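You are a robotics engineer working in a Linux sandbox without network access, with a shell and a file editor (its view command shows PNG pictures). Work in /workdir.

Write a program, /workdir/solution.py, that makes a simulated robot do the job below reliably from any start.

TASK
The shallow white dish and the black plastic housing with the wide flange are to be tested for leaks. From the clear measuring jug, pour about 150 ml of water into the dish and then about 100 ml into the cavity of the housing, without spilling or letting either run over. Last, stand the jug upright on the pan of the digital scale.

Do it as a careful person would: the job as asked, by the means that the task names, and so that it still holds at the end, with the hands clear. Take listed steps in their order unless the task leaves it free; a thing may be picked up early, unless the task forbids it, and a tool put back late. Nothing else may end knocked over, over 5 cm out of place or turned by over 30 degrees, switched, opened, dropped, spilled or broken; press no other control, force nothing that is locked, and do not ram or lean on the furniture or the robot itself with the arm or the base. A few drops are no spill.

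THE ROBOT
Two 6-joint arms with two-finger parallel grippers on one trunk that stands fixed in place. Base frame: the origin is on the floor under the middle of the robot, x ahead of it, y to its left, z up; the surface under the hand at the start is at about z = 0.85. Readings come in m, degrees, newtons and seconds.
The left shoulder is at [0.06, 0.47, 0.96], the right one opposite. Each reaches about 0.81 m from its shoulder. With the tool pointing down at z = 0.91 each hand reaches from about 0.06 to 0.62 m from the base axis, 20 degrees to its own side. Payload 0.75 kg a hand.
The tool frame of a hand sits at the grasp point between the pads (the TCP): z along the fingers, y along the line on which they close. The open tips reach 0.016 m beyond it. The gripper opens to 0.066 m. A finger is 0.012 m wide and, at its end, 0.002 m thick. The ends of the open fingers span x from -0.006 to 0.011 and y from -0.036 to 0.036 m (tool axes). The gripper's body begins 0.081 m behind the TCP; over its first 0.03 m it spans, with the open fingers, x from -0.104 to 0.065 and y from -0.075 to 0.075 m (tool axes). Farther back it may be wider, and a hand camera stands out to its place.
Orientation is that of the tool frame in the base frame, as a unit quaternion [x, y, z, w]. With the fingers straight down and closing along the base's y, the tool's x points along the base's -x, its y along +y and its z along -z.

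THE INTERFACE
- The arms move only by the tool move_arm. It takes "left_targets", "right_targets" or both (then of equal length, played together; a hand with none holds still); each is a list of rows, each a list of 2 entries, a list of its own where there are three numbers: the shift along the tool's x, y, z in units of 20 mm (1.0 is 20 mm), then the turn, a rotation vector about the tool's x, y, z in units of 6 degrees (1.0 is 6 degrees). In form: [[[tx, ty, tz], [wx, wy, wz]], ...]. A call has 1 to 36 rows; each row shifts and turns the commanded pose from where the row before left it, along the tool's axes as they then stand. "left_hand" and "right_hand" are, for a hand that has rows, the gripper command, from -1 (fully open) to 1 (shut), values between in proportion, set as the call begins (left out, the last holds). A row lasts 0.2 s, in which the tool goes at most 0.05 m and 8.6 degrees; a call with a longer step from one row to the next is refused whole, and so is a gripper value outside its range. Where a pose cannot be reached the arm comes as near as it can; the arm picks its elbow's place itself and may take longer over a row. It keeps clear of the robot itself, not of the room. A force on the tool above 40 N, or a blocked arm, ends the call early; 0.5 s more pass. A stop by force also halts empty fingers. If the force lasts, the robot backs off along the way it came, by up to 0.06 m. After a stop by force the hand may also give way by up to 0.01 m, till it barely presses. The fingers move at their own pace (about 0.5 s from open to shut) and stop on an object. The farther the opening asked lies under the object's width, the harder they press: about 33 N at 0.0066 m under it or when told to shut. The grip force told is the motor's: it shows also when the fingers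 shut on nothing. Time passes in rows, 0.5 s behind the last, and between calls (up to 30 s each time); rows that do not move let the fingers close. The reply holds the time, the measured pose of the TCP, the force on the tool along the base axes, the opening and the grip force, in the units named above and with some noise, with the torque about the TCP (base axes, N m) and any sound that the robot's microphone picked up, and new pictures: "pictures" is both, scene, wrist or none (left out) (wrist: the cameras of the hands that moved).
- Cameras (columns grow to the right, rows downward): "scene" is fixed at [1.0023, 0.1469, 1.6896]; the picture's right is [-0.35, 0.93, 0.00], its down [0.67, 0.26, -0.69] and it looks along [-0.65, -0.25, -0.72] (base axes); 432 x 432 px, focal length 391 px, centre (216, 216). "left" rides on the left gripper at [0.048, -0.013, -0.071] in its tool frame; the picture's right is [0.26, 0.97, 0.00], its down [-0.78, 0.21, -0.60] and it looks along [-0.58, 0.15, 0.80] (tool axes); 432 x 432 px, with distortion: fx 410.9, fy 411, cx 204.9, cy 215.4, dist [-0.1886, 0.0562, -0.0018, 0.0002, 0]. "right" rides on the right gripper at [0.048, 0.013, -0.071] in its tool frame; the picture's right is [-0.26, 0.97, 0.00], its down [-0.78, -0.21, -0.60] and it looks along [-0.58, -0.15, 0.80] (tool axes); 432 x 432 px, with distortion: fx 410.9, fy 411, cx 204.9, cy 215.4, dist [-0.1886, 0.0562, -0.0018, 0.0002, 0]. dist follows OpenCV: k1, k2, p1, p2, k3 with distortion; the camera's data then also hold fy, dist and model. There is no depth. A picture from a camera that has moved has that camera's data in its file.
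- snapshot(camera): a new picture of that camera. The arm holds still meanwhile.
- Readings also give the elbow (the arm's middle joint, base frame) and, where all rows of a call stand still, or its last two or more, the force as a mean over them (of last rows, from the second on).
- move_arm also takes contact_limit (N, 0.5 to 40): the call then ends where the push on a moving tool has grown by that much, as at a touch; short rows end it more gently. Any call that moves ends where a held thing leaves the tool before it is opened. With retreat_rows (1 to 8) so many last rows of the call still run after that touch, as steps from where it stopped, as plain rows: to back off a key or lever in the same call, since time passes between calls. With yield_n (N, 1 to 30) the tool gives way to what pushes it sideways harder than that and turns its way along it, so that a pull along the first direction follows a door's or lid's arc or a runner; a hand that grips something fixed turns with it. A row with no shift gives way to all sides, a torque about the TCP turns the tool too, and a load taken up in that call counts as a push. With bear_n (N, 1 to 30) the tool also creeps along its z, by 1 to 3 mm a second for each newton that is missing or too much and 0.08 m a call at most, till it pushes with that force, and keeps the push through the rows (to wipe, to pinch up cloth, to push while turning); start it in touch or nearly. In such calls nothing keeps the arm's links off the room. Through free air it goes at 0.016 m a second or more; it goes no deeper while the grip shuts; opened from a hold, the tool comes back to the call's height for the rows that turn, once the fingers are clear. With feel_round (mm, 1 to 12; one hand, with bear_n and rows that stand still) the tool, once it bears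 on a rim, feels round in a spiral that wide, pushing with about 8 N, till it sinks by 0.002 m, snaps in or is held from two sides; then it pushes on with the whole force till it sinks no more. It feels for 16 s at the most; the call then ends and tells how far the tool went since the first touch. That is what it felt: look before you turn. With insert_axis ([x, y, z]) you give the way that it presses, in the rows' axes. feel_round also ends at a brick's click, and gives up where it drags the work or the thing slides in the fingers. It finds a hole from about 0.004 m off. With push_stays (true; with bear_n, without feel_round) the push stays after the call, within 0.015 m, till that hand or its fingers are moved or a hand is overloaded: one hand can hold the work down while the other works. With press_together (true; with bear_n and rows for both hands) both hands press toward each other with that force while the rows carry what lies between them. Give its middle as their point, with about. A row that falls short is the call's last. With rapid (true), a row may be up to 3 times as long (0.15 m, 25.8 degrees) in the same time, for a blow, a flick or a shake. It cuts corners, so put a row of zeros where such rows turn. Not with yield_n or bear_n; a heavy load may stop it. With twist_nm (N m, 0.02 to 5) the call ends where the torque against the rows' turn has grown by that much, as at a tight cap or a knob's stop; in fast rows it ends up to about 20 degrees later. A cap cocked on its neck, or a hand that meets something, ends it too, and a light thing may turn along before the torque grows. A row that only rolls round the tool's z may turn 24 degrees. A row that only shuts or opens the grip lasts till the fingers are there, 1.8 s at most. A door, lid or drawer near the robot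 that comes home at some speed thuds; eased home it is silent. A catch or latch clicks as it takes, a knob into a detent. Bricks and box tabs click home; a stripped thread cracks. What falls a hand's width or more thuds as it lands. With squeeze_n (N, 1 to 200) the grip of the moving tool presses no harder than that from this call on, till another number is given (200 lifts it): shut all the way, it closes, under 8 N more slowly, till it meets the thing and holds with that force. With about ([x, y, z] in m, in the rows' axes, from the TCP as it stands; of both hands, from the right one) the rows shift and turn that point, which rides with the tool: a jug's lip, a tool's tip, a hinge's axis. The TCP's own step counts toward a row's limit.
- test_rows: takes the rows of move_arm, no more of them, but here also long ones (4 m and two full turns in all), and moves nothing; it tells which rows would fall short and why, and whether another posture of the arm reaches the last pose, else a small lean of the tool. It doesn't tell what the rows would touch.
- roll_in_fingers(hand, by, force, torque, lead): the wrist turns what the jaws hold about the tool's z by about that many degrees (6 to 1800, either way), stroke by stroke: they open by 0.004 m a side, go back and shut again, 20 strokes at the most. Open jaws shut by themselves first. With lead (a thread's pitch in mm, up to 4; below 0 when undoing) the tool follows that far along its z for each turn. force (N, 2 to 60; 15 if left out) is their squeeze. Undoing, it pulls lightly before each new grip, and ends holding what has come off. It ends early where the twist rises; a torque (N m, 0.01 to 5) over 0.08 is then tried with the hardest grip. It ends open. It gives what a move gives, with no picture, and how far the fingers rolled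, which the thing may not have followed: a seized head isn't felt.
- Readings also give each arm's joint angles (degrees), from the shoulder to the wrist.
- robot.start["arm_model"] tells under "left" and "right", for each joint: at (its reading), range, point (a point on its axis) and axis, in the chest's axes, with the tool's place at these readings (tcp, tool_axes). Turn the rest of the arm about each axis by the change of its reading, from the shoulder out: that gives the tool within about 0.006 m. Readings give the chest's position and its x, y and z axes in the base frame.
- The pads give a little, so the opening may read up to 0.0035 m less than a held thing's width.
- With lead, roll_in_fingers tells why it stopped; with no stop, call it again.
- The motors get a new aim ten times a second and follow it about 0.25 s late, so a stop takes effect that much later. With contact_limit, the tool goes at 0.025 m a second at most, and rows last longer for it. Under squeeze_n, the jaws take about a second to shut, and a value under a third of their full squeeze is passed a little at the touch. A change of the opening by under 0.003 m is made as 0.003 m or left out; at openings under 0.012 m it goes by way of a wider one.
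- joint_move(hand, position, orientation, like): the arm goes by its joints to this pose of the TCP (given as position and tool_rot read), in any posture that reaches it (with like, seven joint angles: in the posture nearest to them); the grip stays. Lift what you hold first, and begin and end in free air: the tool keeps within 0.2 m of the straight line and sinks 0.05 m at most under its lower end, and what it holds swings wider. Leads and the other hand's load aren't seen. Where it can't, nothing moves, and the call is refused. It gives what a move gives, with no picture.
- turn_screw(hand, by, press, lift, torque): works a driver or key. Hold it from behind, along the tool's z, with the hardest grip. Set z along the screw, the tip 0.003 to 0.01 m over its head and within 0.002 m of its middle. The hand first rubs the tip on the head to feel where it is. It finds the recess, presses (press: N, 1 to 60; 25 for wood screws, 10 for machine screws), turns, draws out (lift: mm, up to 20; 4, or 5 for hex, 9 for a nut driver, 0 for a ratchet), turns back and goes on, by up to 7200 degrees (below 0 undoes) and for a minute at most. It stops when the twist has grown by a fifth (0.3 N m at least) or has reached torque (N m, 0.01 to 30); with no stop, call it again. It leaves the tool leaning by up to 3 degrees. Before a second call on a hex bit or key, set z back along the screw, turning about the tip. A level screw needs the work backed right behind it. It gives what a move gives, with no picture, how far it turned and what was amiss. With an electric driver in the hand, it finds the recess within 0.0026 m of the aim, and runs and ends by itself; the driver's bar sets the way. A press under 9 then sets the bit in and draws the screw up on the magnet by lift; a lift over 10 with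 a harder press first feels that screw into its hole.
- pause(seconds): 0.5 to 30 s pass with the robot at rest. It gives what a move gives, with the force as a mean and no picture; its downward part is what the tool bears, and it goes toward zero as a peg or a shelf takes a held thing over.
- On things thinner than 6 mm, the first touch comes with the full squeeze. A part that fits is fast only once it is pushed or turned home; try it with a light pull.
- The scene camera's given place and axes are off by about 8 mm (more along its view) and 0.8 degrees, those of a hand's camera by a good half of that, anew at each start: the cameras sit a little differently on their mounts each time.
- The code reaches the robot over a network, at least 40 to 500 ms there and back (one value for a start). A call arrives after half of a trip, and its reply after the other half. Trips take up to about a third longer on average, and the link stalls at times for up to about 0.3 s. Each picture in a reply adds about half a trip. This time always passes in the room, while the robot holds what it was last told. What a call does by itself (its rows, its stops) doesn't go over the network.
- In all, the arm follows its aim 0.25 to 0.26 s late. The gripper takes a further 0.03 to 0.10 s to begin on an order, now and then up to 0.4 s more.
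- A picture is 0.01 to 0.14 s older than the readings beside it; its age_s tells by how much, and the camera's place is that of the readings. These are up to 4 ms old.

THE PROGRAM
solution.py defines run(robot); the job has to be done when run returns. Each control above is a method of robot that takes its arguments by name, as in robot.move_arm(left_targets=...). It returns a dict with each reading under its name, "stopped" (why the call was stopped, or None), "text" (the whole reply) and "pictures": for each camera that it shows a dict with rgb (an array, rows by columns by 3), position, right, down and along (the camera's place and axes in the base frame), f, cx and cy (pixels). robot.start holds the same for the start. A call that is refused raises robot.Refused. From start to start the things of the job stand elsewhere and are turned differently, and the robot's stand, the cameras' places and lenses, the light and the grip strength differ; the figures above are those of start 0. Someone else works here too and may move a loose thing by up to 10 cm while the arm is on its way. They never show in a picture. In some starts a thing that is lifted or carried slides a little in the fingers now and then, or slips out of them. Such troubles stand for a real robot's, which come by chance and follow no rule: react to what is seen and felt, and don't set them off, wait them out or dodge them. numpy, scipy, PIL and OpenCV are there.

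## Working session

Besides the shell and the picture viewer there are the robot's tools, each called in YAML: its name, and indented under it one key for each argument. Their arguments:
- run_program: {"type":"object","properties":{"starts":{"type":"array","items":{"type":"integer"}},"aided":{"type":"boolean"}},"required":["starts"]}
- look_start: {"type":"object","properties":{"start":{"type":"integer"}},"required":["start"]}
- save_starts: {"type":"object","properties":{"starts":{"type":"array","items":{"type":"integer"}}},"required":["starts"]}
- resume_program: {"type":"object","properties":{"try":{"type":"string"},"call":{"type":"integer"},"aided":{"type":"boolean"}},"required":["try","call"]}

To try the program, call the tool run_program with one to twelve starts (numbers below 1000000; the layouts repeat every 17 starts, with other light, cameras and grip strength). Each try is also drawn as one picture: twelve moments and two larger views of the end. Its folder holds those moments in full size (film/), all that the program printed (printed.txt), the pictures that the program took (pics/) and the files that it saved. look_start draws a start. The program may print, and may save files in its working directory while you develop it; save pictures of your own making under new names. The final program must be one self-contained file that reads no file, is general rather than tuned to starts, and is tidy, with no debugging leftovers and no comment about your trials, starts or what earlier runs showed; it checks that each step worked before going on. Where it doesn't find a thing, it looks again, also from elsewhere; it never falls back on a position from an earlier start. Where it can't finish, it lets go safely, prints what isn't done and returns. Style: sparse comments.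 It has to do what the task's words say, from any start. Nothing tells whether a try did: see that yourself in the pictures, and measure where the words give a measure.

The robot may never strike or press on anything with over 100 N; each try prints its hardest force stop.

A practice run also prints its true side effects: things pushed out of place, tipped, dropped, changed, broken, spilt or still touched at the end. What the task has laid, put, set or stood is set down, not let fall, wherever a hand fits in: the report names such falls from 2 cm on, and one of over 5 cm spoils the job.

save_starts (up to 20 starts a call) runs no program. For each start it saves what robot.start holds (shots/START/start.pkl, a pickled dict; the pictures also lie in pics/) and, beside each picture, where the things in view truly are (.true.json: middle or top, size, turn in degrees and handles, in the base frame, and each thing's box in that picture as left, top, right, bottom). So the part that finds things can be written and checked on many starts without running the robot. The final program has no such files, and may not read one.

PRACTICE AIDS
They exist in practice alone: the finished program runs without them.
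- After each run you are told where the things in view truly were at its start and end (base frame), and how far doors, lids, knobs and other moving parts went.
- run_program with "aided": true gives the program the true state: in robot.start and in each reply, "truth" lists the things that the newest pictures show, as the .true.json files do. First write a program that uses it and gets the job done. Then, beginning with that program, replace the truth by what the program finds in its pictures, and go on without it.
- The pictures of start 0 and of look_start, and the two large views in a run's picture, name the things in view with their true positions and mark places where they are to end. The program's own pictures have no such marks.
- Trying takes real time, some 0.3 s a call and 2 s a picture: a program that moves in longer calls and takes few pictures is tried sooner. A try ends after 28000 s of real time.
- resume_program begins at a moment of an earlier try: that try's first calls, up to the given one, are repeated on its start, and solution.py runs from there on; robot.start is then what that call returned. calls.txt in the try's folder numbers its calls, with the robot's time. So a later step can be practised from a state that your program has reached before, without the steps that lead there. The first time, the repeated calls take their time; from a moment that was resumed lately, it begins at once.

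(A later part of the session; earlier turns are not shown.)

```bash
cd /workdir; grep -v "search left jug\|search right jug\| down \|scene jug" runs/010_start1/dbg.txt | cut -c1-230
```

```text
  3   6.4 find ('jug', array([ 0.8, -5.5]))
  3   6.4 survey [('scale', array([-2.9, 10.7])), ('dish', array([-4.3, 10.4])), ('housing', array([-1.6,  6.5])), ('jug', array([ 0.8, -5.5]))]
  5  12.1    water V 341.5 slope [-0.  0.] sup [ 99. 100.  62. 100.]
  5  12.1 sight_jug (True, array([ 1.7, -2.5]), 'z 853.7')
  6  12.1 scene_drift None
  9  18.4 scene_drift None
 14  27.9 pick ('right', 35, 0) read tilt 2.5 w 0.0028 | true tilt 3 rot [ 1.7 -2.1  1.1] liperr [-0.8  0.5 -6.8] footerr [-3.   7.8 -4.2] scale [-2.9 10.7] dish [-4.3 10.4] housing [-1.6  6.5]
 19  37.2 lower foot 11.8 read tilt 0.2 w 0.0028 | true tilt 2 rot [-1.3 -1.5  1.7] liperr [-1.2 -2.9 -6.9] footerr [ 0.5  0.6 -5. ]
 25  47.3 WEIGHED 0
 29  58.5    water V 339.5 slope [-6.3  1.8] sup [ 78.  89.  66. 100.]
 31  62.3    water V 336.8 slope [-4.6  0.2] sup [63. 85. 72. 96.]
 33  66.8    water V 344.8 slope [-5.7  2.6] sup [ 85.  93.  83. 100.]
 33  66.8 measure V=339.5 read tilt 5.8 w 0.0028 | true tilt 5 rot [-1.1  1.3 -4.1] liperr [ 7.  -7.6 -8. ] footerr [ 2.8 -0.3 -9.6] grip [0. 0. 0.] [-2.1 -4.9  5.2]
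 41  82.0 check_places [-4.3 10.4] read tilt 47.2 w 0.0028 | true tilt 46 rot [ 4.2  1.7 -3. ] liperr [-3.5 -1.  -1.8] footerr [-9.5 -4.8 -6. ]
 46  96.4   TOP read tilt 61.0 w 0.0028 | true tilt 59 rot [ 0.   1.9 -3.6] liperr [-7.3 -1.8  2.3] footerr [-3.2 -0.7 -3.1] mouth ahead/left [-290.2   -6.4] lipz 106 q [ 28.6  37.3  52.2  52.2  84.  -24.5]
 47  98.9 pour course 290 onset 53.8 tilt 61.1
 50 106.8    water V 310.7 slope [-2.1  0.1] sup [73. 93. 76. 75.]
 52 110.6    water V 312.9 slope [-1.5 -2. ] sup [ 62.  93.  69. 100.]
 54 115.1    water V 314.2 slope [-1.6  0.8] sup [92. 92. 76. 96.]
 54 115.1 measure V=312.9 read tilt 1.8 w 0.0028 | true tilt 1 rot [-1.7  1.2 -4.5] liperr [  6.2 -10.4  -9.1] footerr [  1.2  -1.5 -10.7] grip [ 1.2 -2.2  4.1] [-1.3 -4.7  5.7]
 56 123.0    search scene scale q [0.6, 0.6, 0.29] seen 1.00 off [-4.1  0.4 -4.9] rot [-0.1  0.1 -0.4]
 56 123.0 check_places [-4.3 10.4] read tilt 54.5 w 0.0028 | true tilt 53 rot [ 2.5  1.8 -4. ] liperr [-2.6 -3.1  3.9] footerr [-3.7 -4.4 -1. ]
 61 136.7   TOP read tilt 67.2 w 0.0026 | true tilt 66 rot [ 2.6  1.6 -4.3] liperr [-0.6 -3.5  5.9] footerr [-2.1 -3.9  1.6] mouth ahead/left [-295.5    6.2] lipz 88 q [ 25.7  36.6  58.9  59.3  82.4 -30.6]
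 62 139.0 pour course 290 onset 61.0 tilt 67.0
 66 148.2    water V 196.9 slope [-1.8  1.8] sup [ 75.  93.  59. 100.]
 68 152.0    water V 197.7 slope [-1.5 -0.4] sup [70. 93. 58. 96.]
 70 156.7    water V 198.6 slope [-1.2  2.5] sup [ 82. 100.  79. 100.]
 70 156.7 measure V=197.7 read tilt 0.3 w 0.0026 | true tilt 2 rot [ 1.4  1.1 -4.3] liperr [ 4.6 -7.5 -8.6] footerr [ 5.2 -4.2 -9.9] grip [ 0.4 -2.3  1.6] [-1.2 -4.4  5.2]
 72 164.0    search scene scale q [0.54, 0.38, 0.38] seen 1.00 off [  0.9 139.3  -1.9] rot [-0.   0.1 -2. ]
 72 164.0 check_places [-4.3 10.4] read tilt 60.4 w 0.0026 | true tilt 59 rot [ 1.4  1.5 -3.7] liperr [-3.1 -0.5  2.6] footerr [-2.2 -0.5 -1.8]
 76 174.0   TOP read tilt 67.3 w 0.0026 | true tilt 66 rot [ 5.2  1.9 -3. ] liperr [4.2 0.5 5.1] footerr [-4.7 -2.9  0.3] mouth ahead/left [-292.8   10.8] lipz 86 q [ 25.9  37.   58.9  59.7  81.6 -31.7]
 77 175.8 pour course 290 onset 66.8 tilt 67.2
 81 185.2    water V 185.8 slope [-1.   0.6] sup [ 69.  93.  69. 100.]
 83 189.0    water V 183.7 slope [-1.3 -0.6] sup [60. 96. 77. 96.]
 85 193.5    water V 184.7 slope [-1.1  1.8] sup [86. 93. 72. 94.]
 85 193.5 measure V=184.7 read tilt 0.6 w 0.0026 | true tilt 1 rot [-0.3  0.8 -4.6] liperr [ 6.7 -7.4 -8.7] footerr [ 3.4 -1.5 -9.7] grip [ 1.7 -1.3  1.7] [-1.3 -4.1  5.6]
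 98 216.6 lower foot 11.0 read tilt 1.0 w 0.0028 | true tilt 3 rot [ 1.1  1.8 -4.5] liperr [ 4.5 -5.  -6.1] footerr [ 5.5  0.2 -8.2]
104 226.7 WEIGHED 1
110 237.0 lower foot 12.5 read tilt 0.9 w 0.0026 | true tilt 2 rot [ 1.3  2.2 -4.4] liperr [ -0.2 -14.3  -9.3] footerr [  5.5 -12.2 -12. ]
112 241.1 release [-3.9 13.9]
115 252.8    water V 33.0 slope [0. 0.] sup [89. 41. 58. 12.]
115 252.8 sight_jug (True, array([  1.3, -10.5]), 'z 827.6')
116 252.8 scene_drift [-2.2 22.2  0. ]
119 259.5 scene_drift [-1.9 22.2  0. ]
123 269.1 pick ('left', 35, 0) read tilt 1.2 w 0.0026 | true tilt 4 rot [  2.5   1.5 -23.1] liperr [  2.1 -27.5  13.5] footerr [10.4 -6.8 10.9] scale [ -1.  -11.5] dish [ -2.4 -11.8] housing [  0.3 -15.8]
128 283.9    water V 181.3 slope [-5.3  0.4] sup [80. 89. 72. 96.]
130 287.5    water V 184.0 slope [-7.2  1.3] sup [ 82.  78.  77. 100.]
132 292.2    water V 187.3 slope [-6.2  0.6] sup [81. 92. 76. 96.]
132 292.2 measure V=184.0 read tilt 6.3 w 0.0026 | true tilt 6 rot [-2.6  1.3  0.5] liperr [23.2  0.5 12.6] footerr [24.3 -6.1 10.9] grip [0. 0. 0.] [ -2.3  -6.  -25.7]
134 298.7 check_places [  0.3 -15.8] read tilt 56.2 w 0.0026 | true tilt 55 rot [-4.3  1.3  0.7] liperr [  8.  -10.1  27.1] footerr [ 15.  -17.2  23.6]
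137 307.1    search right housing q [0.95, 0.94] seen 1.00 off [-9.2 -2.9 -8.9] rot [ -1.6  -4.5 147.6]
140 319.9    search right housing q [0.91, 0.9] seen 1.00 off [-15.2  21.8  27.7] rot [   4.8   -5.2 -173.9]
143 332.1    search right housing q [0.95, 0.95] seen 1.00 off [5.4 0.2 7.8] rot [ -2.   -8.9 147.2]
143 332.1 lip_error [ 12.4 -11.4   5.1] truth(+housing err) read tilt 56.4 w 0.0026 | true tilt 56 rot [-8.2  1.1  0.1] liperr [ 5.3 -5.9 21.5] footerr [ 20.1 -20.3  19.5]
148 349.0   TOP read tilt 67.3 w 0.0026 | true tilt 66 rot [-4.2  1.6  1.4] liperr [  5.9 -17.3  29.4] footerr [ 12.9 -23.2  25.5] mouth ahead/left [-0.2 -7.3] lipz 172 q [-56.   17.5  79.4  57.7  96.4 -76.4]
149 351.4 pour course 230 onset 61.4 tilt 67.8
153 364.1    water V 174.8 slope [-0.8  3.5] sup [ 81.  89.  72. 100.]
155 367.8    water V 171.8 slope [0.7 0.6] sup [76. 85. 64. 88.]
157 372.4    water V 185.5 slope [1.3 3.2] sup [ 75.  93.  62. 100.]
157 372.4 measure V=174.8 read tilt 1.4 w 0.0026 | true tilt 4 rot [-2.1  2.2  0.4] liperr [23.7 -0.3 13.7] footerr [25.3 -7.4 11.3] grip [-5.7 -3.7  2. ] [ -3.6  -5.7 -25.8]
159 379.1    search scene housing q [0.6, 0.6, 0.33] seen 1.00 off [-0.2 -0.2  0. ] rot [ -0.1  -0.1 160.4]
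159 379.1 check_places [  0.3 -15.8] read tilt 62.6 w 0.0026 | true tilt 62 rot [-9.2  1.2  1.2] liperr [  2.7 -14.   22.6] footerr [ 18.  -29.3  19.9]
162 386.9    search right housing q [0.85, 0.85] seen 1.00 off [-0.3 -3.8  6.7] rot [ -2.5  -5.4 153. ]
165 399.1    search right housing q [0.88, 0.88] seen 1.00 off [-23.2  21.1  24.1] rot [ -5.7  -5.6 163.5]
168 412.2    search right housing q [0.91, 0.9] seen 1.00 off [-2.6 -1.8 -8.7] rot [ -1.7   5.8 171.9]
168 412.2 lip_error [ 11.7 -16.7   3.7] truth(+housing err) read tilt 63.0 w 0.0026 | true tilt 62 rot [-5.3  1.2  0.6] liperr [  6.2 -16.4  19.7] footerr [ 15.6 -25.1  16.7]
172 427.5   TOP read tilt 72.8 w 0.0026 | true tilt 72 rot [-6.1  1.3  1. ] liperr [  3.5 -20.5  23.4] footerr [ 14.4 -29.8  20.6] mouth ahead/left [ 3.2 -3.3] lipz 161 q [-57.7  19.7  80.   62.1  99.  -79.2]
173 429.8 pour course 230 onset 67.8 tilt 73.7
177 442.4    water V 108.5 slope [-0.7  0.5] sup [ 80.  77.  79. 100.]
179 446.2    water V 107.8 slope [ 1.5 -2.8] sup [ 88.  81.  72. 100.]
181 451.1    water V 107.2 slope [-1.   2.2] sup [75. 93. 59. 96.]
181 451.1 measure V=107.8 read tilt 1.1 w 0.0026 | true tilt 2 rot [-1.4  2.4  0.5] liperr [24.2 -0.6 14.3] footerr [23.9 -7.3 11.5] grip [-6.3 -3.   3. ] [ -3.3  -5.7 -26.1]
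183 458.0    search scene housing q [0.52, 0.52, 0.41] seen 1.00 off [ 3.1 -1.3  4.9] rot [ -0.1   0.  165. ]
183 458.0 check_places [  0.3 -15.8] read tilt 68.4 w 0.0026 | true tilt 67 rot [-4.9  1.4  1.7] liperr [  4.6 -21.2  23. ] footerr [ 12.2 -27.9  19. ]
186 465.9    search right housing q [0.84, 0.64] seen 1.00 off [-8.  -0.5  2.1] rot [   0.7  -15.3 -155.4]
189 478.1    search right housing q [0.88, 0.88] seen 1.00 off [-23.5  21.3  23.8] rot [ -5.6  -5.6 163.4]
192 491.3    search right housing q [0.68, 0.68] seen 1.00 off [  4.3  21.8 -25.9] rot [ -1.6  -4.5 112. ]
192 491.3 lip_error [  5.6 -14.4  11.2] truth(+housing err) read tilt 68.7 w 0.0026 | true tilt 68 rot [-7.2  1.3  0.6] liperr [  2.6 -17.8  17.5] footerr [ 15.6 -29.5  14.7]
196 504.0   TOP read tilt 74.1 w 0.0026 | true tilt 73 rot [-8.6  1.9  1.1] liperr [ -1.2 -20.9  23.9] footerr [ 14.  -34.5  20.1] mouth ahead/left [ -0.1 -11. ] lipz 153 q [-58.2  21.8  79.   63.2  98.6 -80.7]
197 505.9 pour course 230 onset 73.6 tilt 75.3
201 519.1    water V 94.7 slope [-0.7  0.6] sup [ 84.  73.  69. 100.]
203 523.0    water V 97.2 slope [ 0.6 -0.7] sup [87. 88. 72. 96.]
205 527.6    water V 94.3 slope [-0.8 -0.1] sup [ 77.  89.  62. 100.]
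205 527.6 measure V=94.7 read tilt 0.3 w 0.0026 | true tilt 2 rot [-0.8  1.9 -0.1] liperr [24.  -0.3 14. ] footerr [23.6 -5.6 11.7] grip [-6.5 -3.4  1.7] [ -3.2  -5.1 -26. ]
207 533.8    search scene housing q [0.57, 0.43, 0.35] seen 1.00 off [ 4.2 -1.6  7.1] rot [ -0.1   0.  166.8]
207 533.8 check_places [  0.3 -15.8] read tilt 69.5 w 0.0025 | true tilt 69 rot [-6.2  0.8  1.2] liperr [  4.1 -18.4  21.5] footerr [ 14.5 -28.   19.3]
210 541.6    search right housing q [0.69, 0.68] seen 1.00 off [-2.5 17.1 -8.3] rot [ -3.9   9.5 136.4]
212 547.9    search right housing q [0.88, 0.87] seen 1.00 off [-2.5  8.3 20.2] rot [ -6.7   0.3 172.7]
214 554.9    search right housing q [0.84, 0.76] seen 1.00 off [ 5.9  1.5 -8.9] rot [ -2.    4.5 168.2]
214 554.9 lip_error [-7.  21.3  3. ] truth(+housing err) read tilt 70.1 w 0.0025 | true tilt 69 rot [-4.3  1.2  0.8] liperr [  5.5 -19.7  18.9] footerr [ 13.2 -25.9  15.9]
217 565.2   TOP read tilt 74.6 w 0.0025 | true tilt 74 rot [-6.   0.9  1.1] liperr [  1.8 -20.7  21.9] footerr [ 12.2 -29.6  19.7] mouth ahead/left [-15.8 -48. ] lipz 143 q [-59.1  32.2  64.1  64.5 103.1 -74.6]
218 566.9 pour course 230 onset 74.7 tilt 75.5
222 580.4    water V 83.4 slope [-0.7  1.2] sup [ 84.  77.  76. 100.]
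224 584.0    water V 86.4 slope [0.  0.1] sup [ 84.  77.  66. 100.]
226 588.6    water V 85.4 slope [-0.8  0.2] sup [ 77.  89.  66. 100.]
226 588.6 measure V=85.4 read tilt 0.2 w 0.0025 | true tilt 2 rot [-0.7  2.1  0.1] liperr [24.7  0.2 13.4] footerr [23.6 -5.1 10.9] grip [-7.2 -4.2  3.2] [ -2.8  -5.2 -26. ]
242 614.9 lower foot -9.6 read tilt 0.4 w 0.0026 | true tilt 1 rot [0.3 1.3 0.2] liperr [23.1 -4.5 10.3] footerr [20.3 -6.6  8.7]
244 619.1 release [-21.3   7.3]
247 626.8    water V 78.3 slope [-0. -0.] sup [92. 81. 55. 83.]
247 626.8 sight_jug (True, array([ 2.4, -1.5]), 'z 836.6')
248 626.8 scene_drift [-3.  12.4  0. ]
251 633.2 scene_drift None
256 643.1 pick ('right', -35, 0) read tilt 1.5 w 0.0038 | true tilt 3 rot [-0.6  1.4  8. ] liperr [ 6.5 -9.7  6.2] footerr [-2.5 -7.6  4.5] scale [ 0.1 -1.6] dish [-1.3 -2. ] housing [ 1.4 -5.9]
258 646.9 check_places [ 0.1 -1.6] read tilt 0.6 w 0.0038 | true tilt 2 rot [-1.4  0.3  7.7] liperr [ 3.  -8.6  4.8] footerr [-1.8 -4.7  4.3]
265 658.0 lower foot -3.0 read tilt 1.2 w 0.0038 | true tilt 2 rot [-1.3  2.6  8. ] liperr [ 4.8 -8.1  8.7] footerr [-4.5 -7.8  5.4]
267 662.4 release [5.7 4.6]
269 666.2 scene_drift None
271 669.9 find ('jug', array([ 3.2, -4.3]))
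271 669.9 on_pan True
```

View /workdir/runs/010_start1/film.png

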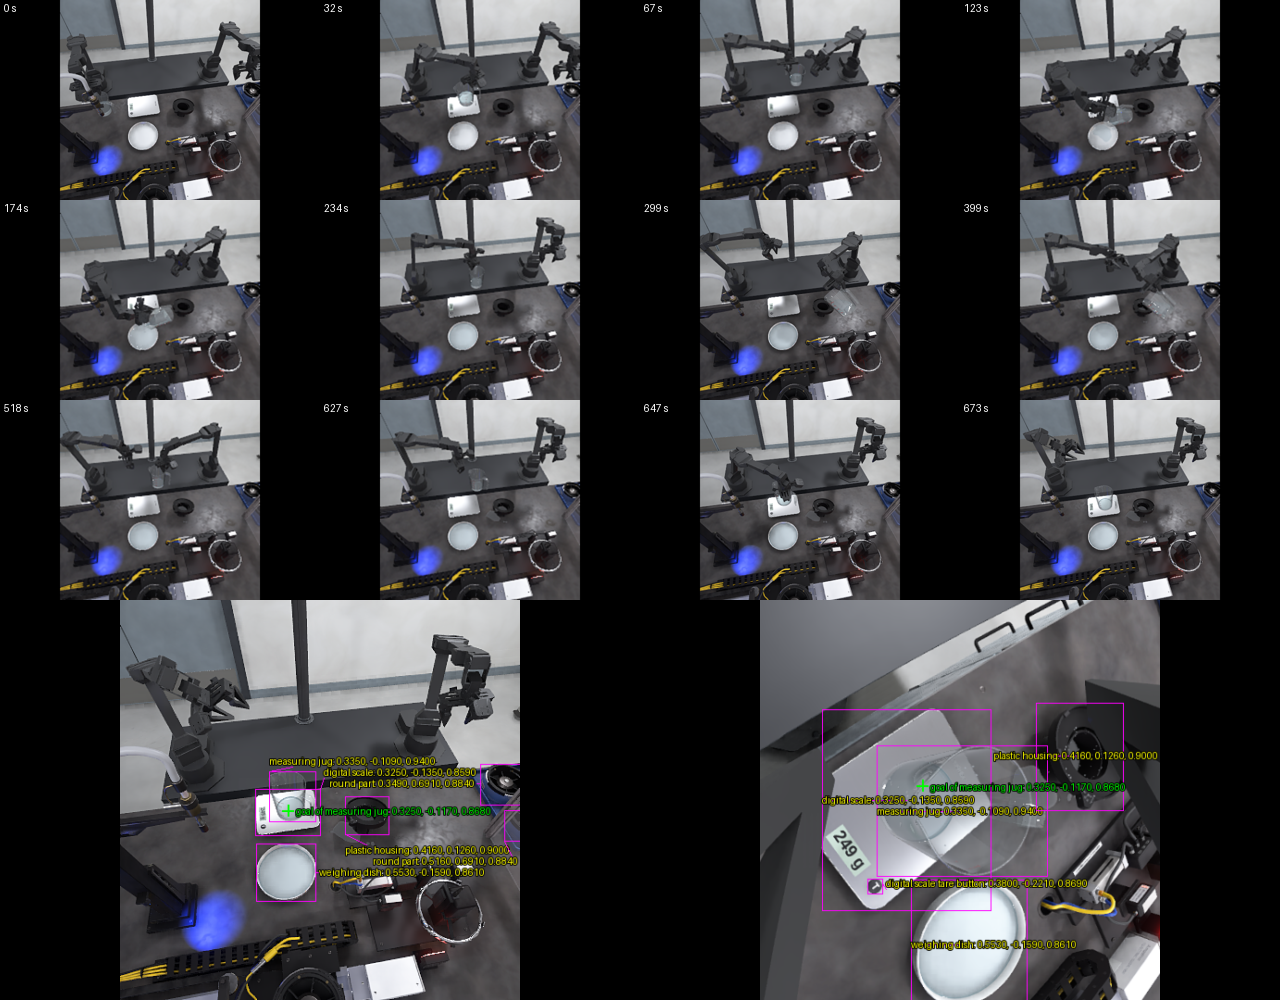

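```bash
cd /workdir; ls; wc -l src/* dev/*; ls runs
```

```text
dev
pics
runs
shots
solution.py
src
start0
   111 src/a_geometry.py
   142 src/b2_things.py
   216 src/b_vision.py
   102 src/c_arms.py
   194 src/d_planning.py
   575 src/e_job.py
    46 dev/aid.py
    86 dev/base.py
     2 dev/build.sh
     2 dev/calj.pkl
    59 dev/calj.py
     1 dev/calj2.pkl
    68 dev/calj2.py
    35 dev/cam.py
     1 dev/dry.sh
    23 dev/e1.py
    24 dev/e2.py
    33 dev/e3.py
    25 dev/e4.py
    25 dev/e5.py
    81 dev/e6.py
    10 dev/ev.py
    70 dev/fake.py
    33 dev/lib.py
    88 dev/log.py
    13 dev/mont.py
    34 dev/weigh.py
  2099 total
002_start0
003_start9
004_start5
005_start5
006_start5
007_start13
007_start5
007_start9
008_start12
008_start5
009_start12
009_start5
010_start1
010_start14
```

```bash
cd /workdir; cat src/e_job.py
```

```text
# ---------------------------------------------------------------- the job

BENCH = frame(origin=[0.485, -0.06, TABLE])
STAND = np.array([0.115, 0, PLATE])
UP = np.array([0, 0, 1.0])
OTHER = {"left": "right", "right": "left"}
# Ways to hold the jug: the hand, degrees round the rim from the handle, and the fingers' lean.
HOLDS = [(side, way * around, lean) for side in OTHER for way in (-1, 1)
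         for around, lean in ((35, 0), (35, 12), (35, 24), (57, 35))]
COMFORTABLE = 0.45
CLOSE_ENOUGH = 8
# The jug may truly be tipped this many degrees farther than the arm reads.
TILT_DOUBT = 5.0
HOVER = 5.0


@dataclass
class Post:
    """A place from which the free hand reads the level, and what its camera's pose is off by there."""
    tool: np.ndarray
    correction: np.ndarray = None


def rest_pose(side):
    return frame(DOWN, [0.27, 0.9 * SHOULDER[side][1], 1.15])


def grip_of(hold):
    return rim_grip(*hold[1:])


class Job:
    def __init__(self, robot):
        self.robot = robot
        self.arms = {side: Arm(robot, side) for side in OTHER}
        self.lenses = {side: View(robot.start["pictures"][side], side) for side in OTHER}
        self.places = {}
        self.drift = np.zeros(3)
        self.hold = self.grip = self.first_grip = self.volume = None
        self.gauged = False
        self.posts = {}
        self.first_picture = View(robot.start["pictures"]["scene"], "scene")

    @property
    def holder(self):
        return self.arms[self.hold[0]]

    @property
    def observer(self):
        return self.arms[OTHER[self.hold[0]]]

    # ------------------------------------------------------------ moving

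    def balls(self, side):
        arm = self.arms[side]
        return list(np.c_[arm_hull(side, np.nan_to_num(joints(side, arm.aim))), LINK_RADII])

    def room(self, side, bare=False):
        """What that arm must avoid; bare leaves out the jug and the other arm."""
        drums = [(*pose[:2, 3], kind.radius, pose[2, 3] + kind.top)
                 for kind, pose in self.places.items() if not (bare and kind is JUG)]
        if len(self.places) + bool(self.hold) < 4 and not bare:
            drums.append((*BENCH[:2, 3], 0.65, TABLE + JUG.top))
        balls = [] if bare else self.balls(OTHER[side])
        if self.hold and self.hold[0] != side and not bare:
            balls += [(*apply(self.holder.aim @ inv(self.grip), z * UP), 0.075) for z in (0.04, 0.11)]
        return Room(side, drums, balls)

    def travel(self, arm, goal):
        if np.all(np.less(distance(arm.aim, goal), (0.001, 0.3))):
            return
        room, start = self.room(arm.side), joints(arm.side, arm.aim)
        corners = route(start, [joints(arm.side, goal)], np.array([15, 20, 20, 20, 20, 20.0]),
                        lambda q: room.safety(q, wider=DISPLACED))
        if corners is None:
            raise Setback(f"no free way for the {arm.side} arm")
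        arm.follow(paced(lambda share: links(arm.side, bezier(corners, share))[2], 0.045, 8),
                   **{arm.side + "_hand": -1})

    def rest(self, arm):
        self.travel(arm, rest_pose(arm.side))

    def carry(self, goal):
        arm, grip = self.holder, self.grip
        start, end = state_of(arm.aim @ inv(grip)), state_of(goal)
        end[3] = start[3] + wrap(end[3] - start[3])
        other_way = end - [0, 0, 0, 360 * np.sign(end[3] - start[3]), 0, 0]
        steepest = max(start[5], end[5], 25)

        def safety(states):
            jugs = jug_at(states)
            return np.minimum(room.safety_along(jugs @ grip, jugs, DISPLACED),
                              (steepest + 2 - np.abs(states[..., 5])) / 2)

        for make_way in (False, True):
            if make_way:
                self.rest(self.observer)
            room = self.room(arm.side)
            corners = route(start, [end, other_way], np.array([0.08, 0.08, 0.05, 30, 1e-3, 10]), safety)
            if corners is not None and (make_way or safety(bezier(corners, np.linspace(0, 1, 25))).min() > 0.1):
                break
        if corners is None:
            raise Setback("no free way for the jug")
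        arm.follow(paced(lambda share: jug_at(bezier(corners, share)) @ grip, 0.028, 7))
        self.check_grip()

    def check_grip(self):
        if not 0.0012 < self.holder.width < 0.009:
            raise Setback("the jug is not between the fingers")

    # ------------------------------------------------------------ looking

    def view(self, camera):
        return View(self.robot.snapshot(camera=camera)["pictures"][camera], camera)

    def vantages(self, side, points, elevations, aways, wish=None, apart=0.3):
        """Tool poses, best first and unlike each other, from which that hand's camera sees the points."""
        middle = (points.min(0) + points.max(0)) / 2
        cells = grid(range(0, 360, 15), elevations, aways, range(0, 360, 20))
        ways = (rot_z(cells[:, 0]) @ rot_y(-cells[:, 1]))[..., 0]
        tools = aimed(side, middle + cells[:, 2:3] * ways, middle, cells[:, 3])
        q = joints(side, tools)
        safety = self.room(side).safety(q)
        if not np.any(safety > 0.3):
            return []
        cells, ways, tools, q, safety = (a[safety > 0.3] for a in (cells, ways, tools, q, safety))
        scores = (4 * in_sight(self.lenses[side], tools, points, self.balls(OTHER[side])) + 0.5 * safety
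                  - np.abs(cells[:, 1] - elevations[0]) / 60 - 3 * np.abs(cells[:, 2] - aways[0])
                  - np.abs(q - joints(side, self.arms[side].aim)).max(1) / 500)
        if wish:
            scores += wish(ways)
        return list(tools[peaks(scores, ways, 3, apart)])

    def look(self, side, tool):
        self.travel(self.arms[side], tool)
        return self.view(side)

    def seen_from_above(self, kind, guess, half):
        """Fits of a thing in the scene picture that are worth a closer look, as poses with their quality."""
        fits = search(self.view("scene"), kind, shifted(guess, self.drift), (*half, 0))
        return [(shifted(levelled(fit), -self.drift), fit.quality) for fit in fits if fit.quality > 0.6 * kind.sure]

    def seen_by_hand(self, kind, spot, sides):
        """A thing near a spot as a free hand's camera sees it, or None."""
        guess = frame(origin=spot)
        for side in sides:
            points = spot + np.vstack([circle(0.06, 0, 8), circle(kind.radius, kind.top, 12)])
            for tool in self.vantages(side, points, (60, 50, 70), (0.35, 0.41))[:2]:
                fit = search(self.look(side, tool), kind, guess, (0.15, 0.15, 0.03), lean=5 * (kind is JUG))[0]
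                if fit.quality > kind.sure:
                    place = levelled(fit)
                    place[2, 3] = spot[2]
                    return place
        return None

    def survey(self):
        for kind in (JUG, SCALE, DISH, HOUSING):
            fit = search(self.first_picture, kind, BENCH, (0.215, 0.56, 0))[0]
            if fit.quality > kind.sure:
                self.places[kind] = levelled(fit)
        for kind in (JUG, SCALE, DISH, HOUSING):
            if kind not in self.places:
                self.find(kind)

    def find(self, kind):
        """Look where the thing was, then where the scene picture hints, then all over the bench."""
        free = [side for side in OTHER if not self.hold or side != self.hold[0]]
        last = [self.places[kind][:3, 3]] if kind in self.places else []

        def spots():
            yield from last
            yield from (pose[:3, 3] for pose, _ in self.seen_from_above(kind, BENCH, (0.215, 0.56)))
            yield from (np.array([x, y, TABLE]) for x in (0.38, 0.56) for y in (-0.42, -0.21, 0, 0.21, 0.4))

        if kind is not JUG:
            for pose, quality in self.seen_from_above(kind, BENCH, (0.215, 0.56))[:1]:
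                if quality > kind.sure:
                    self.places[kind] = pose
                    return
        for spot in spots():
            side = min(free, key=lambda side: norm(spot - SHOULDER[side]))
            if not self.hold:
                self.make_way(OTHER[side], spot)
            place = self.seen_by_hand(kind, spot, [side])
            if place is not None:
                self.places[kind] = place
                return
        raise Failure(f"the {kind.name} was not found")

    def make_way(self, side, spot):
        if min(norm(ball[:2] - spot[:2]) for ball in self.balls(side)) < 0.35:
            self.rest(self.arms[side])

    # ------------------------------------------------------------ taking and leaving the jug

    def ease_standing(self, hold, jugs):
        """How well that hold takes or leaves a jug that stands at these poses."""
        room, grip = self.room(hold[0], bare=True), grip_of(hold)
        return np.minimum(room.safety(joints(hold[0], jugs @ grip)),
                          room.safety(joints(hold[0], shifted(jugs, 0.065 * UP) @ grip), shifted(jugs, 0.065 * UP)))

    def best_standing(self, spot, holds):
        """The turn of the jug on a spot that suits all these holds, and how well it does."""
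        jugs = frame(rot_z(np.arange(0, 360, 10.0)), spot)
        ease = np.min([self.ease_standing(hold, jugs) for hold in holds], 0)
        turning = 0 if not self.hold else np.abs(wrap(np.arange(0, 360, 10) - state_of(self.jug())[3]))
        index = np.argmax(ease - turning / 1000)
        return ease[index], jugs[index]

    def jug(self):
        return self.holder.pose @ inv(self.grip)

    def has_slid(self):
        if self.first_grip is None:
            return False
        now, first = self.grip[2], self.first_grip[2]
        return now[3] - first[3] > 0.009 or angle_between(now[:3], first[:3]) > 9

    def take_up(self, merit):
        """Get the jug firmly into the hand and grip that suit best what comes next."""
        if self.hold and not self.has_slid() and merit(self.hold) > COMFORTABLE:
            return
        worth = {hold: min(merit(hold), 0.75) - 0.008 * hold[2] + 0.05 * (hold == self.hold) for hold in HOLDS}
        best = max(worth, key=worth.get)
        if merit(best) < 0:
            raise Failure("the place is out of reach")
        for _ in range(7):
            if self.hold:
                if not self.has_slid() and (merit(self.hold) > COMFORTABLE or worth[self.hold] > worth[best] - 0.15):
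                    return
                self.set_down(self.best_standing(STAND, [self.hold, best])[1])
            ease = {hold: self.ease_standing(hold, self.places[JUG]) for hold in HOLDS}
            usable = [hold for hold in HOLDS if ease[hold] > 0.25]
            if not usable:
                raise Failure("the jug is out of reach")
            self.pick(max(usable, key=lambda hold: max(worth[hold], -0.3) + 0.3 * ease[hold] - 0.002 * hold[2]))
        raise Setback("no suitable grip on the jug")

    def sight_jug(self, hold):
        """Look at the standing jug from close by, with the hand turned as it will grip."""
        side, known = hold[0], self.places[JUG]
        shifts = grid(around(0.14, 0.02), around(0.14, 0.02), (0.09, 0.11, 0.14))
        tools = shifted(known @ grip_of(hold), shifts)
        scores = (in_sight(self.lenses[side], tools, apply(known, RIM_LINE[::3]), []) - norm(shifts, axis=1)
                  + 3 * np.minimum(self.room(side).safety(joints(side, tools)) - 0.4, 0))
        for tool in tools[peaks(scores, shifts, 2, 0.06)]:
            rim = search(self.look(side, tool), JUG, known, (0.07, 0.07, 0.025), lean=5)[0]
            if rim.quality > JUG.sure:
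                whole = fit_water(rim, 0)
                self.places[JUG] = levelled(whole if whole.support.min() > 0.4 else rim)
                return True
        return False

    def pick(self, hold):
        """Take the jug by its rim. Comes back empty-handed if the jug stands elsewhere than thought."""
        arm, grip = self.arms[hold[0]], grip_of(hold)
        self.make_way(OTHER[arm.side], self.places[JUG][:3, 3])
        for glance in range(2):
            thought = self.places[JUG]
            if not self.sight_jug(hold):
                return self.find(JUG)
            standing = self.places[JUG]
            shift, angle = distance(standing, thought)
            if shift > 0.05 or angle > 25:
                return
            before = self.scene_drift(standing)
            above = shifted(standing @ grip, 0.075 * UP)
            self.travel(arm, above)
            arm.settle(above, 0.004, 2.0, 1)
            after = self.scene_drift(standing)
            if before is None or after is None:
                unmoved = (glance and shift < 0.01) or self.rim_is_below(arm, standing)
            else:
                unmoved = norm(after - before) < 0.007
            if unmoved:
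                break
        else:
            return
        for drift in (before, after):
            if drift is not None:
                self.places = {kind: shifted(pose, self.drift - drift) for kind, pose in self.places.items()}
                self.drift = drift
        arm.line(arm.aim @ inv(arm.pose) @ standing @ grip, 0.015)
        arm.settle(standing @ grip, 0.004, 2.0, 1)
        arm.grip(0.0)
        self.hold, self.grip, self.first_grip, self.gauged = hold, grip, None, False
        del self.places[JUG]
        self.check_grip()
        arm.line(shifted(arm.aim, 0.065 * UP), 0.012)
        self.check_grip()

    def rim_is_below(self, arm, standing):
        fit = search(self.view(arm.side), JUG, standing, (0.01, 0.01, 0.01), 1, range(1))[0]
        return fit.support[0] > 0.55 and norm(apply(fit.pose, RIM) - apply(standing, RIM)) < 0.02

    def scene_drift(self, standing):
        """How far the scene camera sees the standing jug off the place that the arm knows, or None."""
        surface = self.surface_under(standing)
        guess = shifted(standing, (surface - standing[2, 3]) * UP)
        fit = search(self.view("scene"), JUG, guess, (0.04, 0.04, 0), 2, range(-16, 17, 8))[0]
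        if fit.quality < 0.55:
            return None
        eye, rim = fit.view.pose[:3, 3], apply(fit.pose, RIM)
        return eye + (rim - eye) * (eye[2] - surface - RIM[2]) / (eye - rim)[2] - apply(guess, RIM)

    def lower(self, standing):
        """Let the held jug down in short steps till the hand no longer follows."""
        arm, stalls = self.holder, 0
        arm.settle(shifted(standing, 0.032 * UP) @ self.grip, 0.004, 1.5, 1)
        arm.line(shifted(arm.aim, -0.009 * UP), 0.006)
        for _ in range(9):
            before = arm.pose[2, 3]
            arm.line(shifted(arm.aim, -0.007 * UP), 0.004)
            stalls = stalls + 1 if before - arm.pose[2, 3] < 0.0035 else 0
            if stalls > (self.jug()[2, 3] > standing[2, 3] + 0.014):
                return
        raise Setback("the jug did not come to rest")

    def surface_under(self, jug):
        if np.all(np.abs(apply(inv(self.places[SCALE]), jug[:3, 3])[:2]) < [0.085, 0.11]):
            return TABLE + SCALE.top
        return PLATE if jug[0, 3] < 0.21 else TABLE

    def release(self):
        arm, left = self.holder, self.jug()
        arm.grip(0.066)
        self.hold = None
        self.places[JUG] = frame(rot_z(heading(left[:3, 0])), [*left[:2, 3], self.surface_under(left)])
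        arm.line(shifted(arm.pose, 0.09 * UP))

    def set_down(self, standing):
        self.make_way(self.observer.side, standing[:3, 3])
        self.carry(shifted(standing, 0.045 * UP))
        self.lower(standing)
        self.release()

    # ------------------------------------------------------------ measuring and pouring

    def measure(self):
        """Hold the jug upright before the other hand's camera. Read the level and how the jug sits in the fingers."""
        arm, side = self.holder, self.observer.side
        inward = heading(STAND - SHOULDER[arm.side])
        shown = frame(rot_z(inward + 180 - self.hold[1]), STAND + 0.045 * UP)
        if self.posts.get(self.hold):
            self.travel(self.observer, self.posts[self.hold][0].tool)
        self.carry(shown)
        arm.settle(shown @ self.grip, 0.004, 1.5, 1)
        if not self.posts.get(self.hold):
            points = apply(shown, np.vstack([circle(0.05, 0, 8), circle(0.07, RIM[2], 12)]))
            tools = self.vantages(side, points, (45, 52, 38), (0.3, 0.34), lambda ways: 3 * ways @ toward(inward))
            self.posts[self.hold] = [Post(tool) for tool in tools]
        readings = []
        for post in self.posts[self.hold]:
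            guess = self.jug() if post.correction is None else inv(post.correction) @ self.jug()
            rim = search(self.look(side, post.tool), JUG, guess, (0.04, 0.04, 0.035), 4, range(-16, 17, 8), 10)[0]
            fit = fit_water(rim, 16)
            if fit.support.mean() > 0.66 and fit.support.min() > 0.4:
                readings.append((post, fit))
        if not readings:
            del self.posts[self.hold]
            raise Setback("the water level could not be read")
        self.volume, self.gauged = np.median([volume_at(fit.shape[0]) for _, fit in readings]), True
        self.follow_slide(readings)

    def follow_slide(self, readings):
        """The first readings take the jug's lean from the water; later ones tell how it has moved since."""
        tool = self.holder.pose
        seen = [post.correction @ fit.pose for post, fit in readings if post.correction is not None]
        if seen:
            jug = mean_pose(seen)
        else:
            jug = mean_pose([plumb(fit) for _, fit in readings])
            jug = shifted(jug, tool[:3, 3] - apply(jug, self.grip[:3, 3]))
        for post, fit in readings:
            if post.correction is None:
                post.correction = jug @ inv(fit.pose)
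        self.grip = inv(jug) @ tool
        if self.first_grip is None:
            self.first_grip = self.grip

    def pour_plan(self, vessel, hold, volume):
        """The best course (the way that the spout points) for that hold, and its merit."""
        side, grip, place = hold[0], grip_of(hold), self.places[vessel.kind]
        tilts = np.linspace(tilt_for(volume) - TILT_DOUBT - HOVER, tilt_for(volume - vessel.amount) + 4, 7)
        courses = np.arange(0, 360, 10.0)
        jugs = np.array([self.pour_poses(vessel, side, course, tilts) for course in courses])
        jugs[:, 0, 2, 3] += vessel.headroom
        safety = self.room(side, bare=True).safety_along(jugs @ grip, shifted(jugs, 0.02 * UP))
        swing = np.nan_to_num(np.ptp(joints(side, jugs @ grip), axis=1).max(1))
        merit = safety.min(1) - np.maximum(swing - 40, 0) / 200
        if vessel.kind is HOUSING:
            watched_from = heading(SHOULDER[OTHER[side]] - place[:3, 3])
            merit -= np.maximum(np.abs(wrap(courses + 25 * np.sign(hold[1]) - watched_from)) - 30, 0) / 150
        index = np.argmax(merit + 0.3 * safety.mean(1))
        return merit[index], courses[index]

    def pour_poses(self, vessel, side, course, tilts):
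        place = self.places[vessel.kind]
        return vessel.poses(place, course, tilts, unit((SHOULDER[side] - place[:3, 3]) * [1, 1, 0]))

    def check_places(self, target):
        """Look whether anything has been moved while the jug was on its way to the target."""
        view, moved = self.view("scene"), []
        for kind in (DISH, HOUSING, SCALE):
            known = self.places[kind]
            fit = search(view, kind, shifted(frame(origin=known[:3, 3]), self.drift), (0.13, 0.13, 0))[0]
            place = shifted(levelled(fit), -self.drift)
            if fit.quality > 0.45 and norm(place[:3, 3] - known[:3, 3]) < 0.01:
                continue
            if fit.quality < kind.sure:
                place = self.seen_by_hand(kind, known[:3, 3], [self.observer.side]) if kind is target else known
                if place is None:
                    raise Setback(f"the {kind.name} was lost from sight")
                if norm(place[:3, 3] - known[:3, 3]) < 0.03:
                    continue
            self.places[kind] = place
            if kind is target or norm(place[:3, 3] - known[:3, 3]) > 0.03:
                moved.append(kind.name)
        if moved:
            raise Setback(f"the {moved[0]} has been moved")

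    def lip_error(self):
        """How far the lip truly lies off its read place, judged against the housing's mouth beside it."""
        known, jug, side = self.places[HOUSING], self.jug(), self.observer.side
        mouth = apply(known, FLANGE[:3, 3])
        points = np.vstack([apply(jug, RIM_LINE[::4]), mouth + circle(0.066, 0, 12)])
        tools = self.vantages(side, points, (42, 50, 34, 58), (0.33, 0.38, 0.44),
                              lambda ways: 4 * np.minimum(ways @ jug[:3, 2], 0.85), 0.45)
        information, weighted, views = np.diag(np.array([0.012, 0.012, 0.009]) ** -2), np.zeros(3), 0
        for tool in tools:
            view = self.look(side, tool)
            housing = search(view, HOUSING, frame(origin=known[:3, 3]), (0.06, 0.06, 0.04), 2, lean=5)[0]
            eye, seen = view.pose[:3, 3], apply(housing.pose, FLANGE[:3, 3])
            ray = unit(mouth - eye)
            skew = frame(turn(np.cross(ray, unit(seen - eye))), seen) @ frame(origin=-mouth)
            rim = search(view, JUG, skew @ jug, (0.028, 0.028, 0.01), 4, range(-8, 9, 8), 5)[0]
            error = apply(inv(skew) @ rim.pose, LIP) - apply(jug, LIP)
            if housing.quality > HOUSING.sure and rim.quality > 0.42 and norm(error) < 0.045:
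                weight = (np.eye(3) - np.outer(ray, ray)) / 0.004 ** 2 + np.outer(ray, ray) / 0.011 ** 2
                information, weighted, views = information + weight, weighted + weight @ error, views + 1
            if views == 2:
                break
        return np.linalg.solve(information, weighted)

    def pour(self, vessel, course, onset, tilt):
        """Bring the lip over the vessel, tip the jug from short of the onset to that tilt and tip it back."""
        arm, hover, error = self.holder, onset - HOVER, np.zeros(3)

        def tools(tilts):
            return shifted(self.pour_poses(vessel, arm.side, course, tilts), -error) @ self.grip

        self.carry(shifted(tools(hover), vessel.headroom * UP) @ inv(self.grip))
        self.check_places(vessel.kind)
        if vessel.kind is HOUSING:
            arm.line(arm.aim @ inv(arm.pose) @ shifted(tools(hover), 0.012 * UP), 0.012, 3.0)
            error = self.lip_error()
        arm.line(arm.aim @ inv(arm.pose) @ tools(hover), 0.012, 3.0)
        arm.settle(tools(hover), 0.002, 1.0, 2)
        self.check_grip()
        lead, self.gauged = arm.aim @ inv(arm.pose), False
        tilts = np.r_[np.arange(hover, onset - 1, 1.0), np.arange(onset - 1, tilt, vessel.pace), [tilt] * 15]
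        try:
            arm.follow(lead @ tools(tilts))
            return arm.pose
        finally:
            reached = min(tilt_of(inv(lead) @ arm.aim @ inv(self.grip)), tilt)
            arm.follow(lead @ tools(np.r_[np.arange(reached, hover, -2.0), [hover] * 2]))

    def fill(self, vessel):
        """Pour in steps that do not overshoot, learning from each level how far the jug trails its read tilt."""
        first = hold = None
        for _ in range(14):
            try:
                if first is None or not self.hold or self.gauged:
                    self.take_up(lambda way: self.pour_plan(vessel, way, first or self.volume or 350)[0])
                if not self.gauged:
                    self.measure()
                first = first or self.volume
                goal = first - vessel.amount
                if goal < 0:
                    raise Failure("there is too little water")
                if self.volume > goal + CLOSE_ENOUGH:
                    if hold != self.hold:
                        hold, lag, course = self.hold, -TILT_DOUBT, self.pour_plan(vessel, self.hold, first)[1]
                    before = self.grip
                    top = self.pour(vessel, course, tilt_for(self.volume) + lag, tilt_for(goal) + lag)
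                    self.measure()
                    slip = max(tilt_of(top @ inv(before)) - tilt_of(top @ inv(self.grip)), 0)
                    lag = max(lag, lag + tilt_for(goal) - tilt_for(self.volume) - slip)
                if self.volume <= goal + CLOSE_ENOUGH:
                    print(f"{vessel.kind.name}: {first - self.volume:.0f} ml")
                    return
            except Setback as setback:
                print(f"again: {setback}")
                hold = None
                self.recover()
                self.find(vessel.kind)
        raise Failure("too many attempts")

    def recover(self):
        """Bring the jug back upright over the stand, or open a hand that has lost it."""
        if self.hold and not 0.0012 < self.holder.width < 0.009:
            self.release()
        if self.hold:
            self.holder.line(shifted(self.holder.aim, 0.02 * UP), 0.01)
            self.make_way(self.observer.side, STAND)
            self.carry(shifted(self.best_standing(STAND, [self.hold])[1], 0.045 * UP))

    def stand_on_scale(self):
        def standing(hold):
            return self.best_standing(apply(self.places[SCALE], PAN), [hold])

        for _ in range(5):
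            try:
                self.take_up(lambda hold: standing(hold)[0])
                arm, goal = self.holder, standing(self.hold)[1]
                self.make_way(self.observer.side, goal[:3, 3])
                self.carry(shifted(goal, 0.05 * UP))
                self.check_places(SCALE)
                self.lower(goal)
                self.release()
                self.rest(arm)
                if self.on_pan():
                    return
                raise Setback("the jug does not stand on the pan")
            except Setback as setback:
                print(f"again: {setback}")
                self.recover()
        raise Failure("too many attempts")

    def on_pan(self):
        drift = self.scene_drift(self.places[JUG])
        if drift is None:
            self.find(JUG)
        else:
            self.places[JUG] = shifted(self.places[JUG], drift - self.drift)
        return np.abs(apply(inv(self.places[SCALE]), self.places[JUG][:3, 3]) - PAN)[:2].max() < 0.04

    def give_up(self):
        def set_aside():
            if self.hold:
                self.set_down(self.best_standing(STAND, [self.hold])[1])

        def let_go():
            if self.hold and self.jug()[2, 3] < self.surface_under(self.jug()) + 0.035:
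                self.release()

        def withdraw():
            for arm in self.arms.values():
                if not self.hold:
                    self.rest(arm)

        for step in (self.recover, set_aside, let_go, withdraw):
            try:
                step()
            except (Failure, self.robot.Refused) as failure:
                print(f"while letting go: {failure}")


def run(robot):
    job = Job(robot)
    steps = [("finding the things", job.survey),
             ("pouring into the dish", lambda: job.fill(VESSELS[0])),
             ("pouring into the housing", lambda: job.fill(VESSELS[1])),
             ("standing the jug on the scale", job.stand_on_scale)]
    for index, (_, step) in enumerate(steps):
        try:
            step()
        except (Failure, robot.Refused) as failure:
            job.give_up()
            print(f"Not done ({failure}): " + ", ".join(name for name, _ in steps[index:]))
            return
    print("Done.")
```

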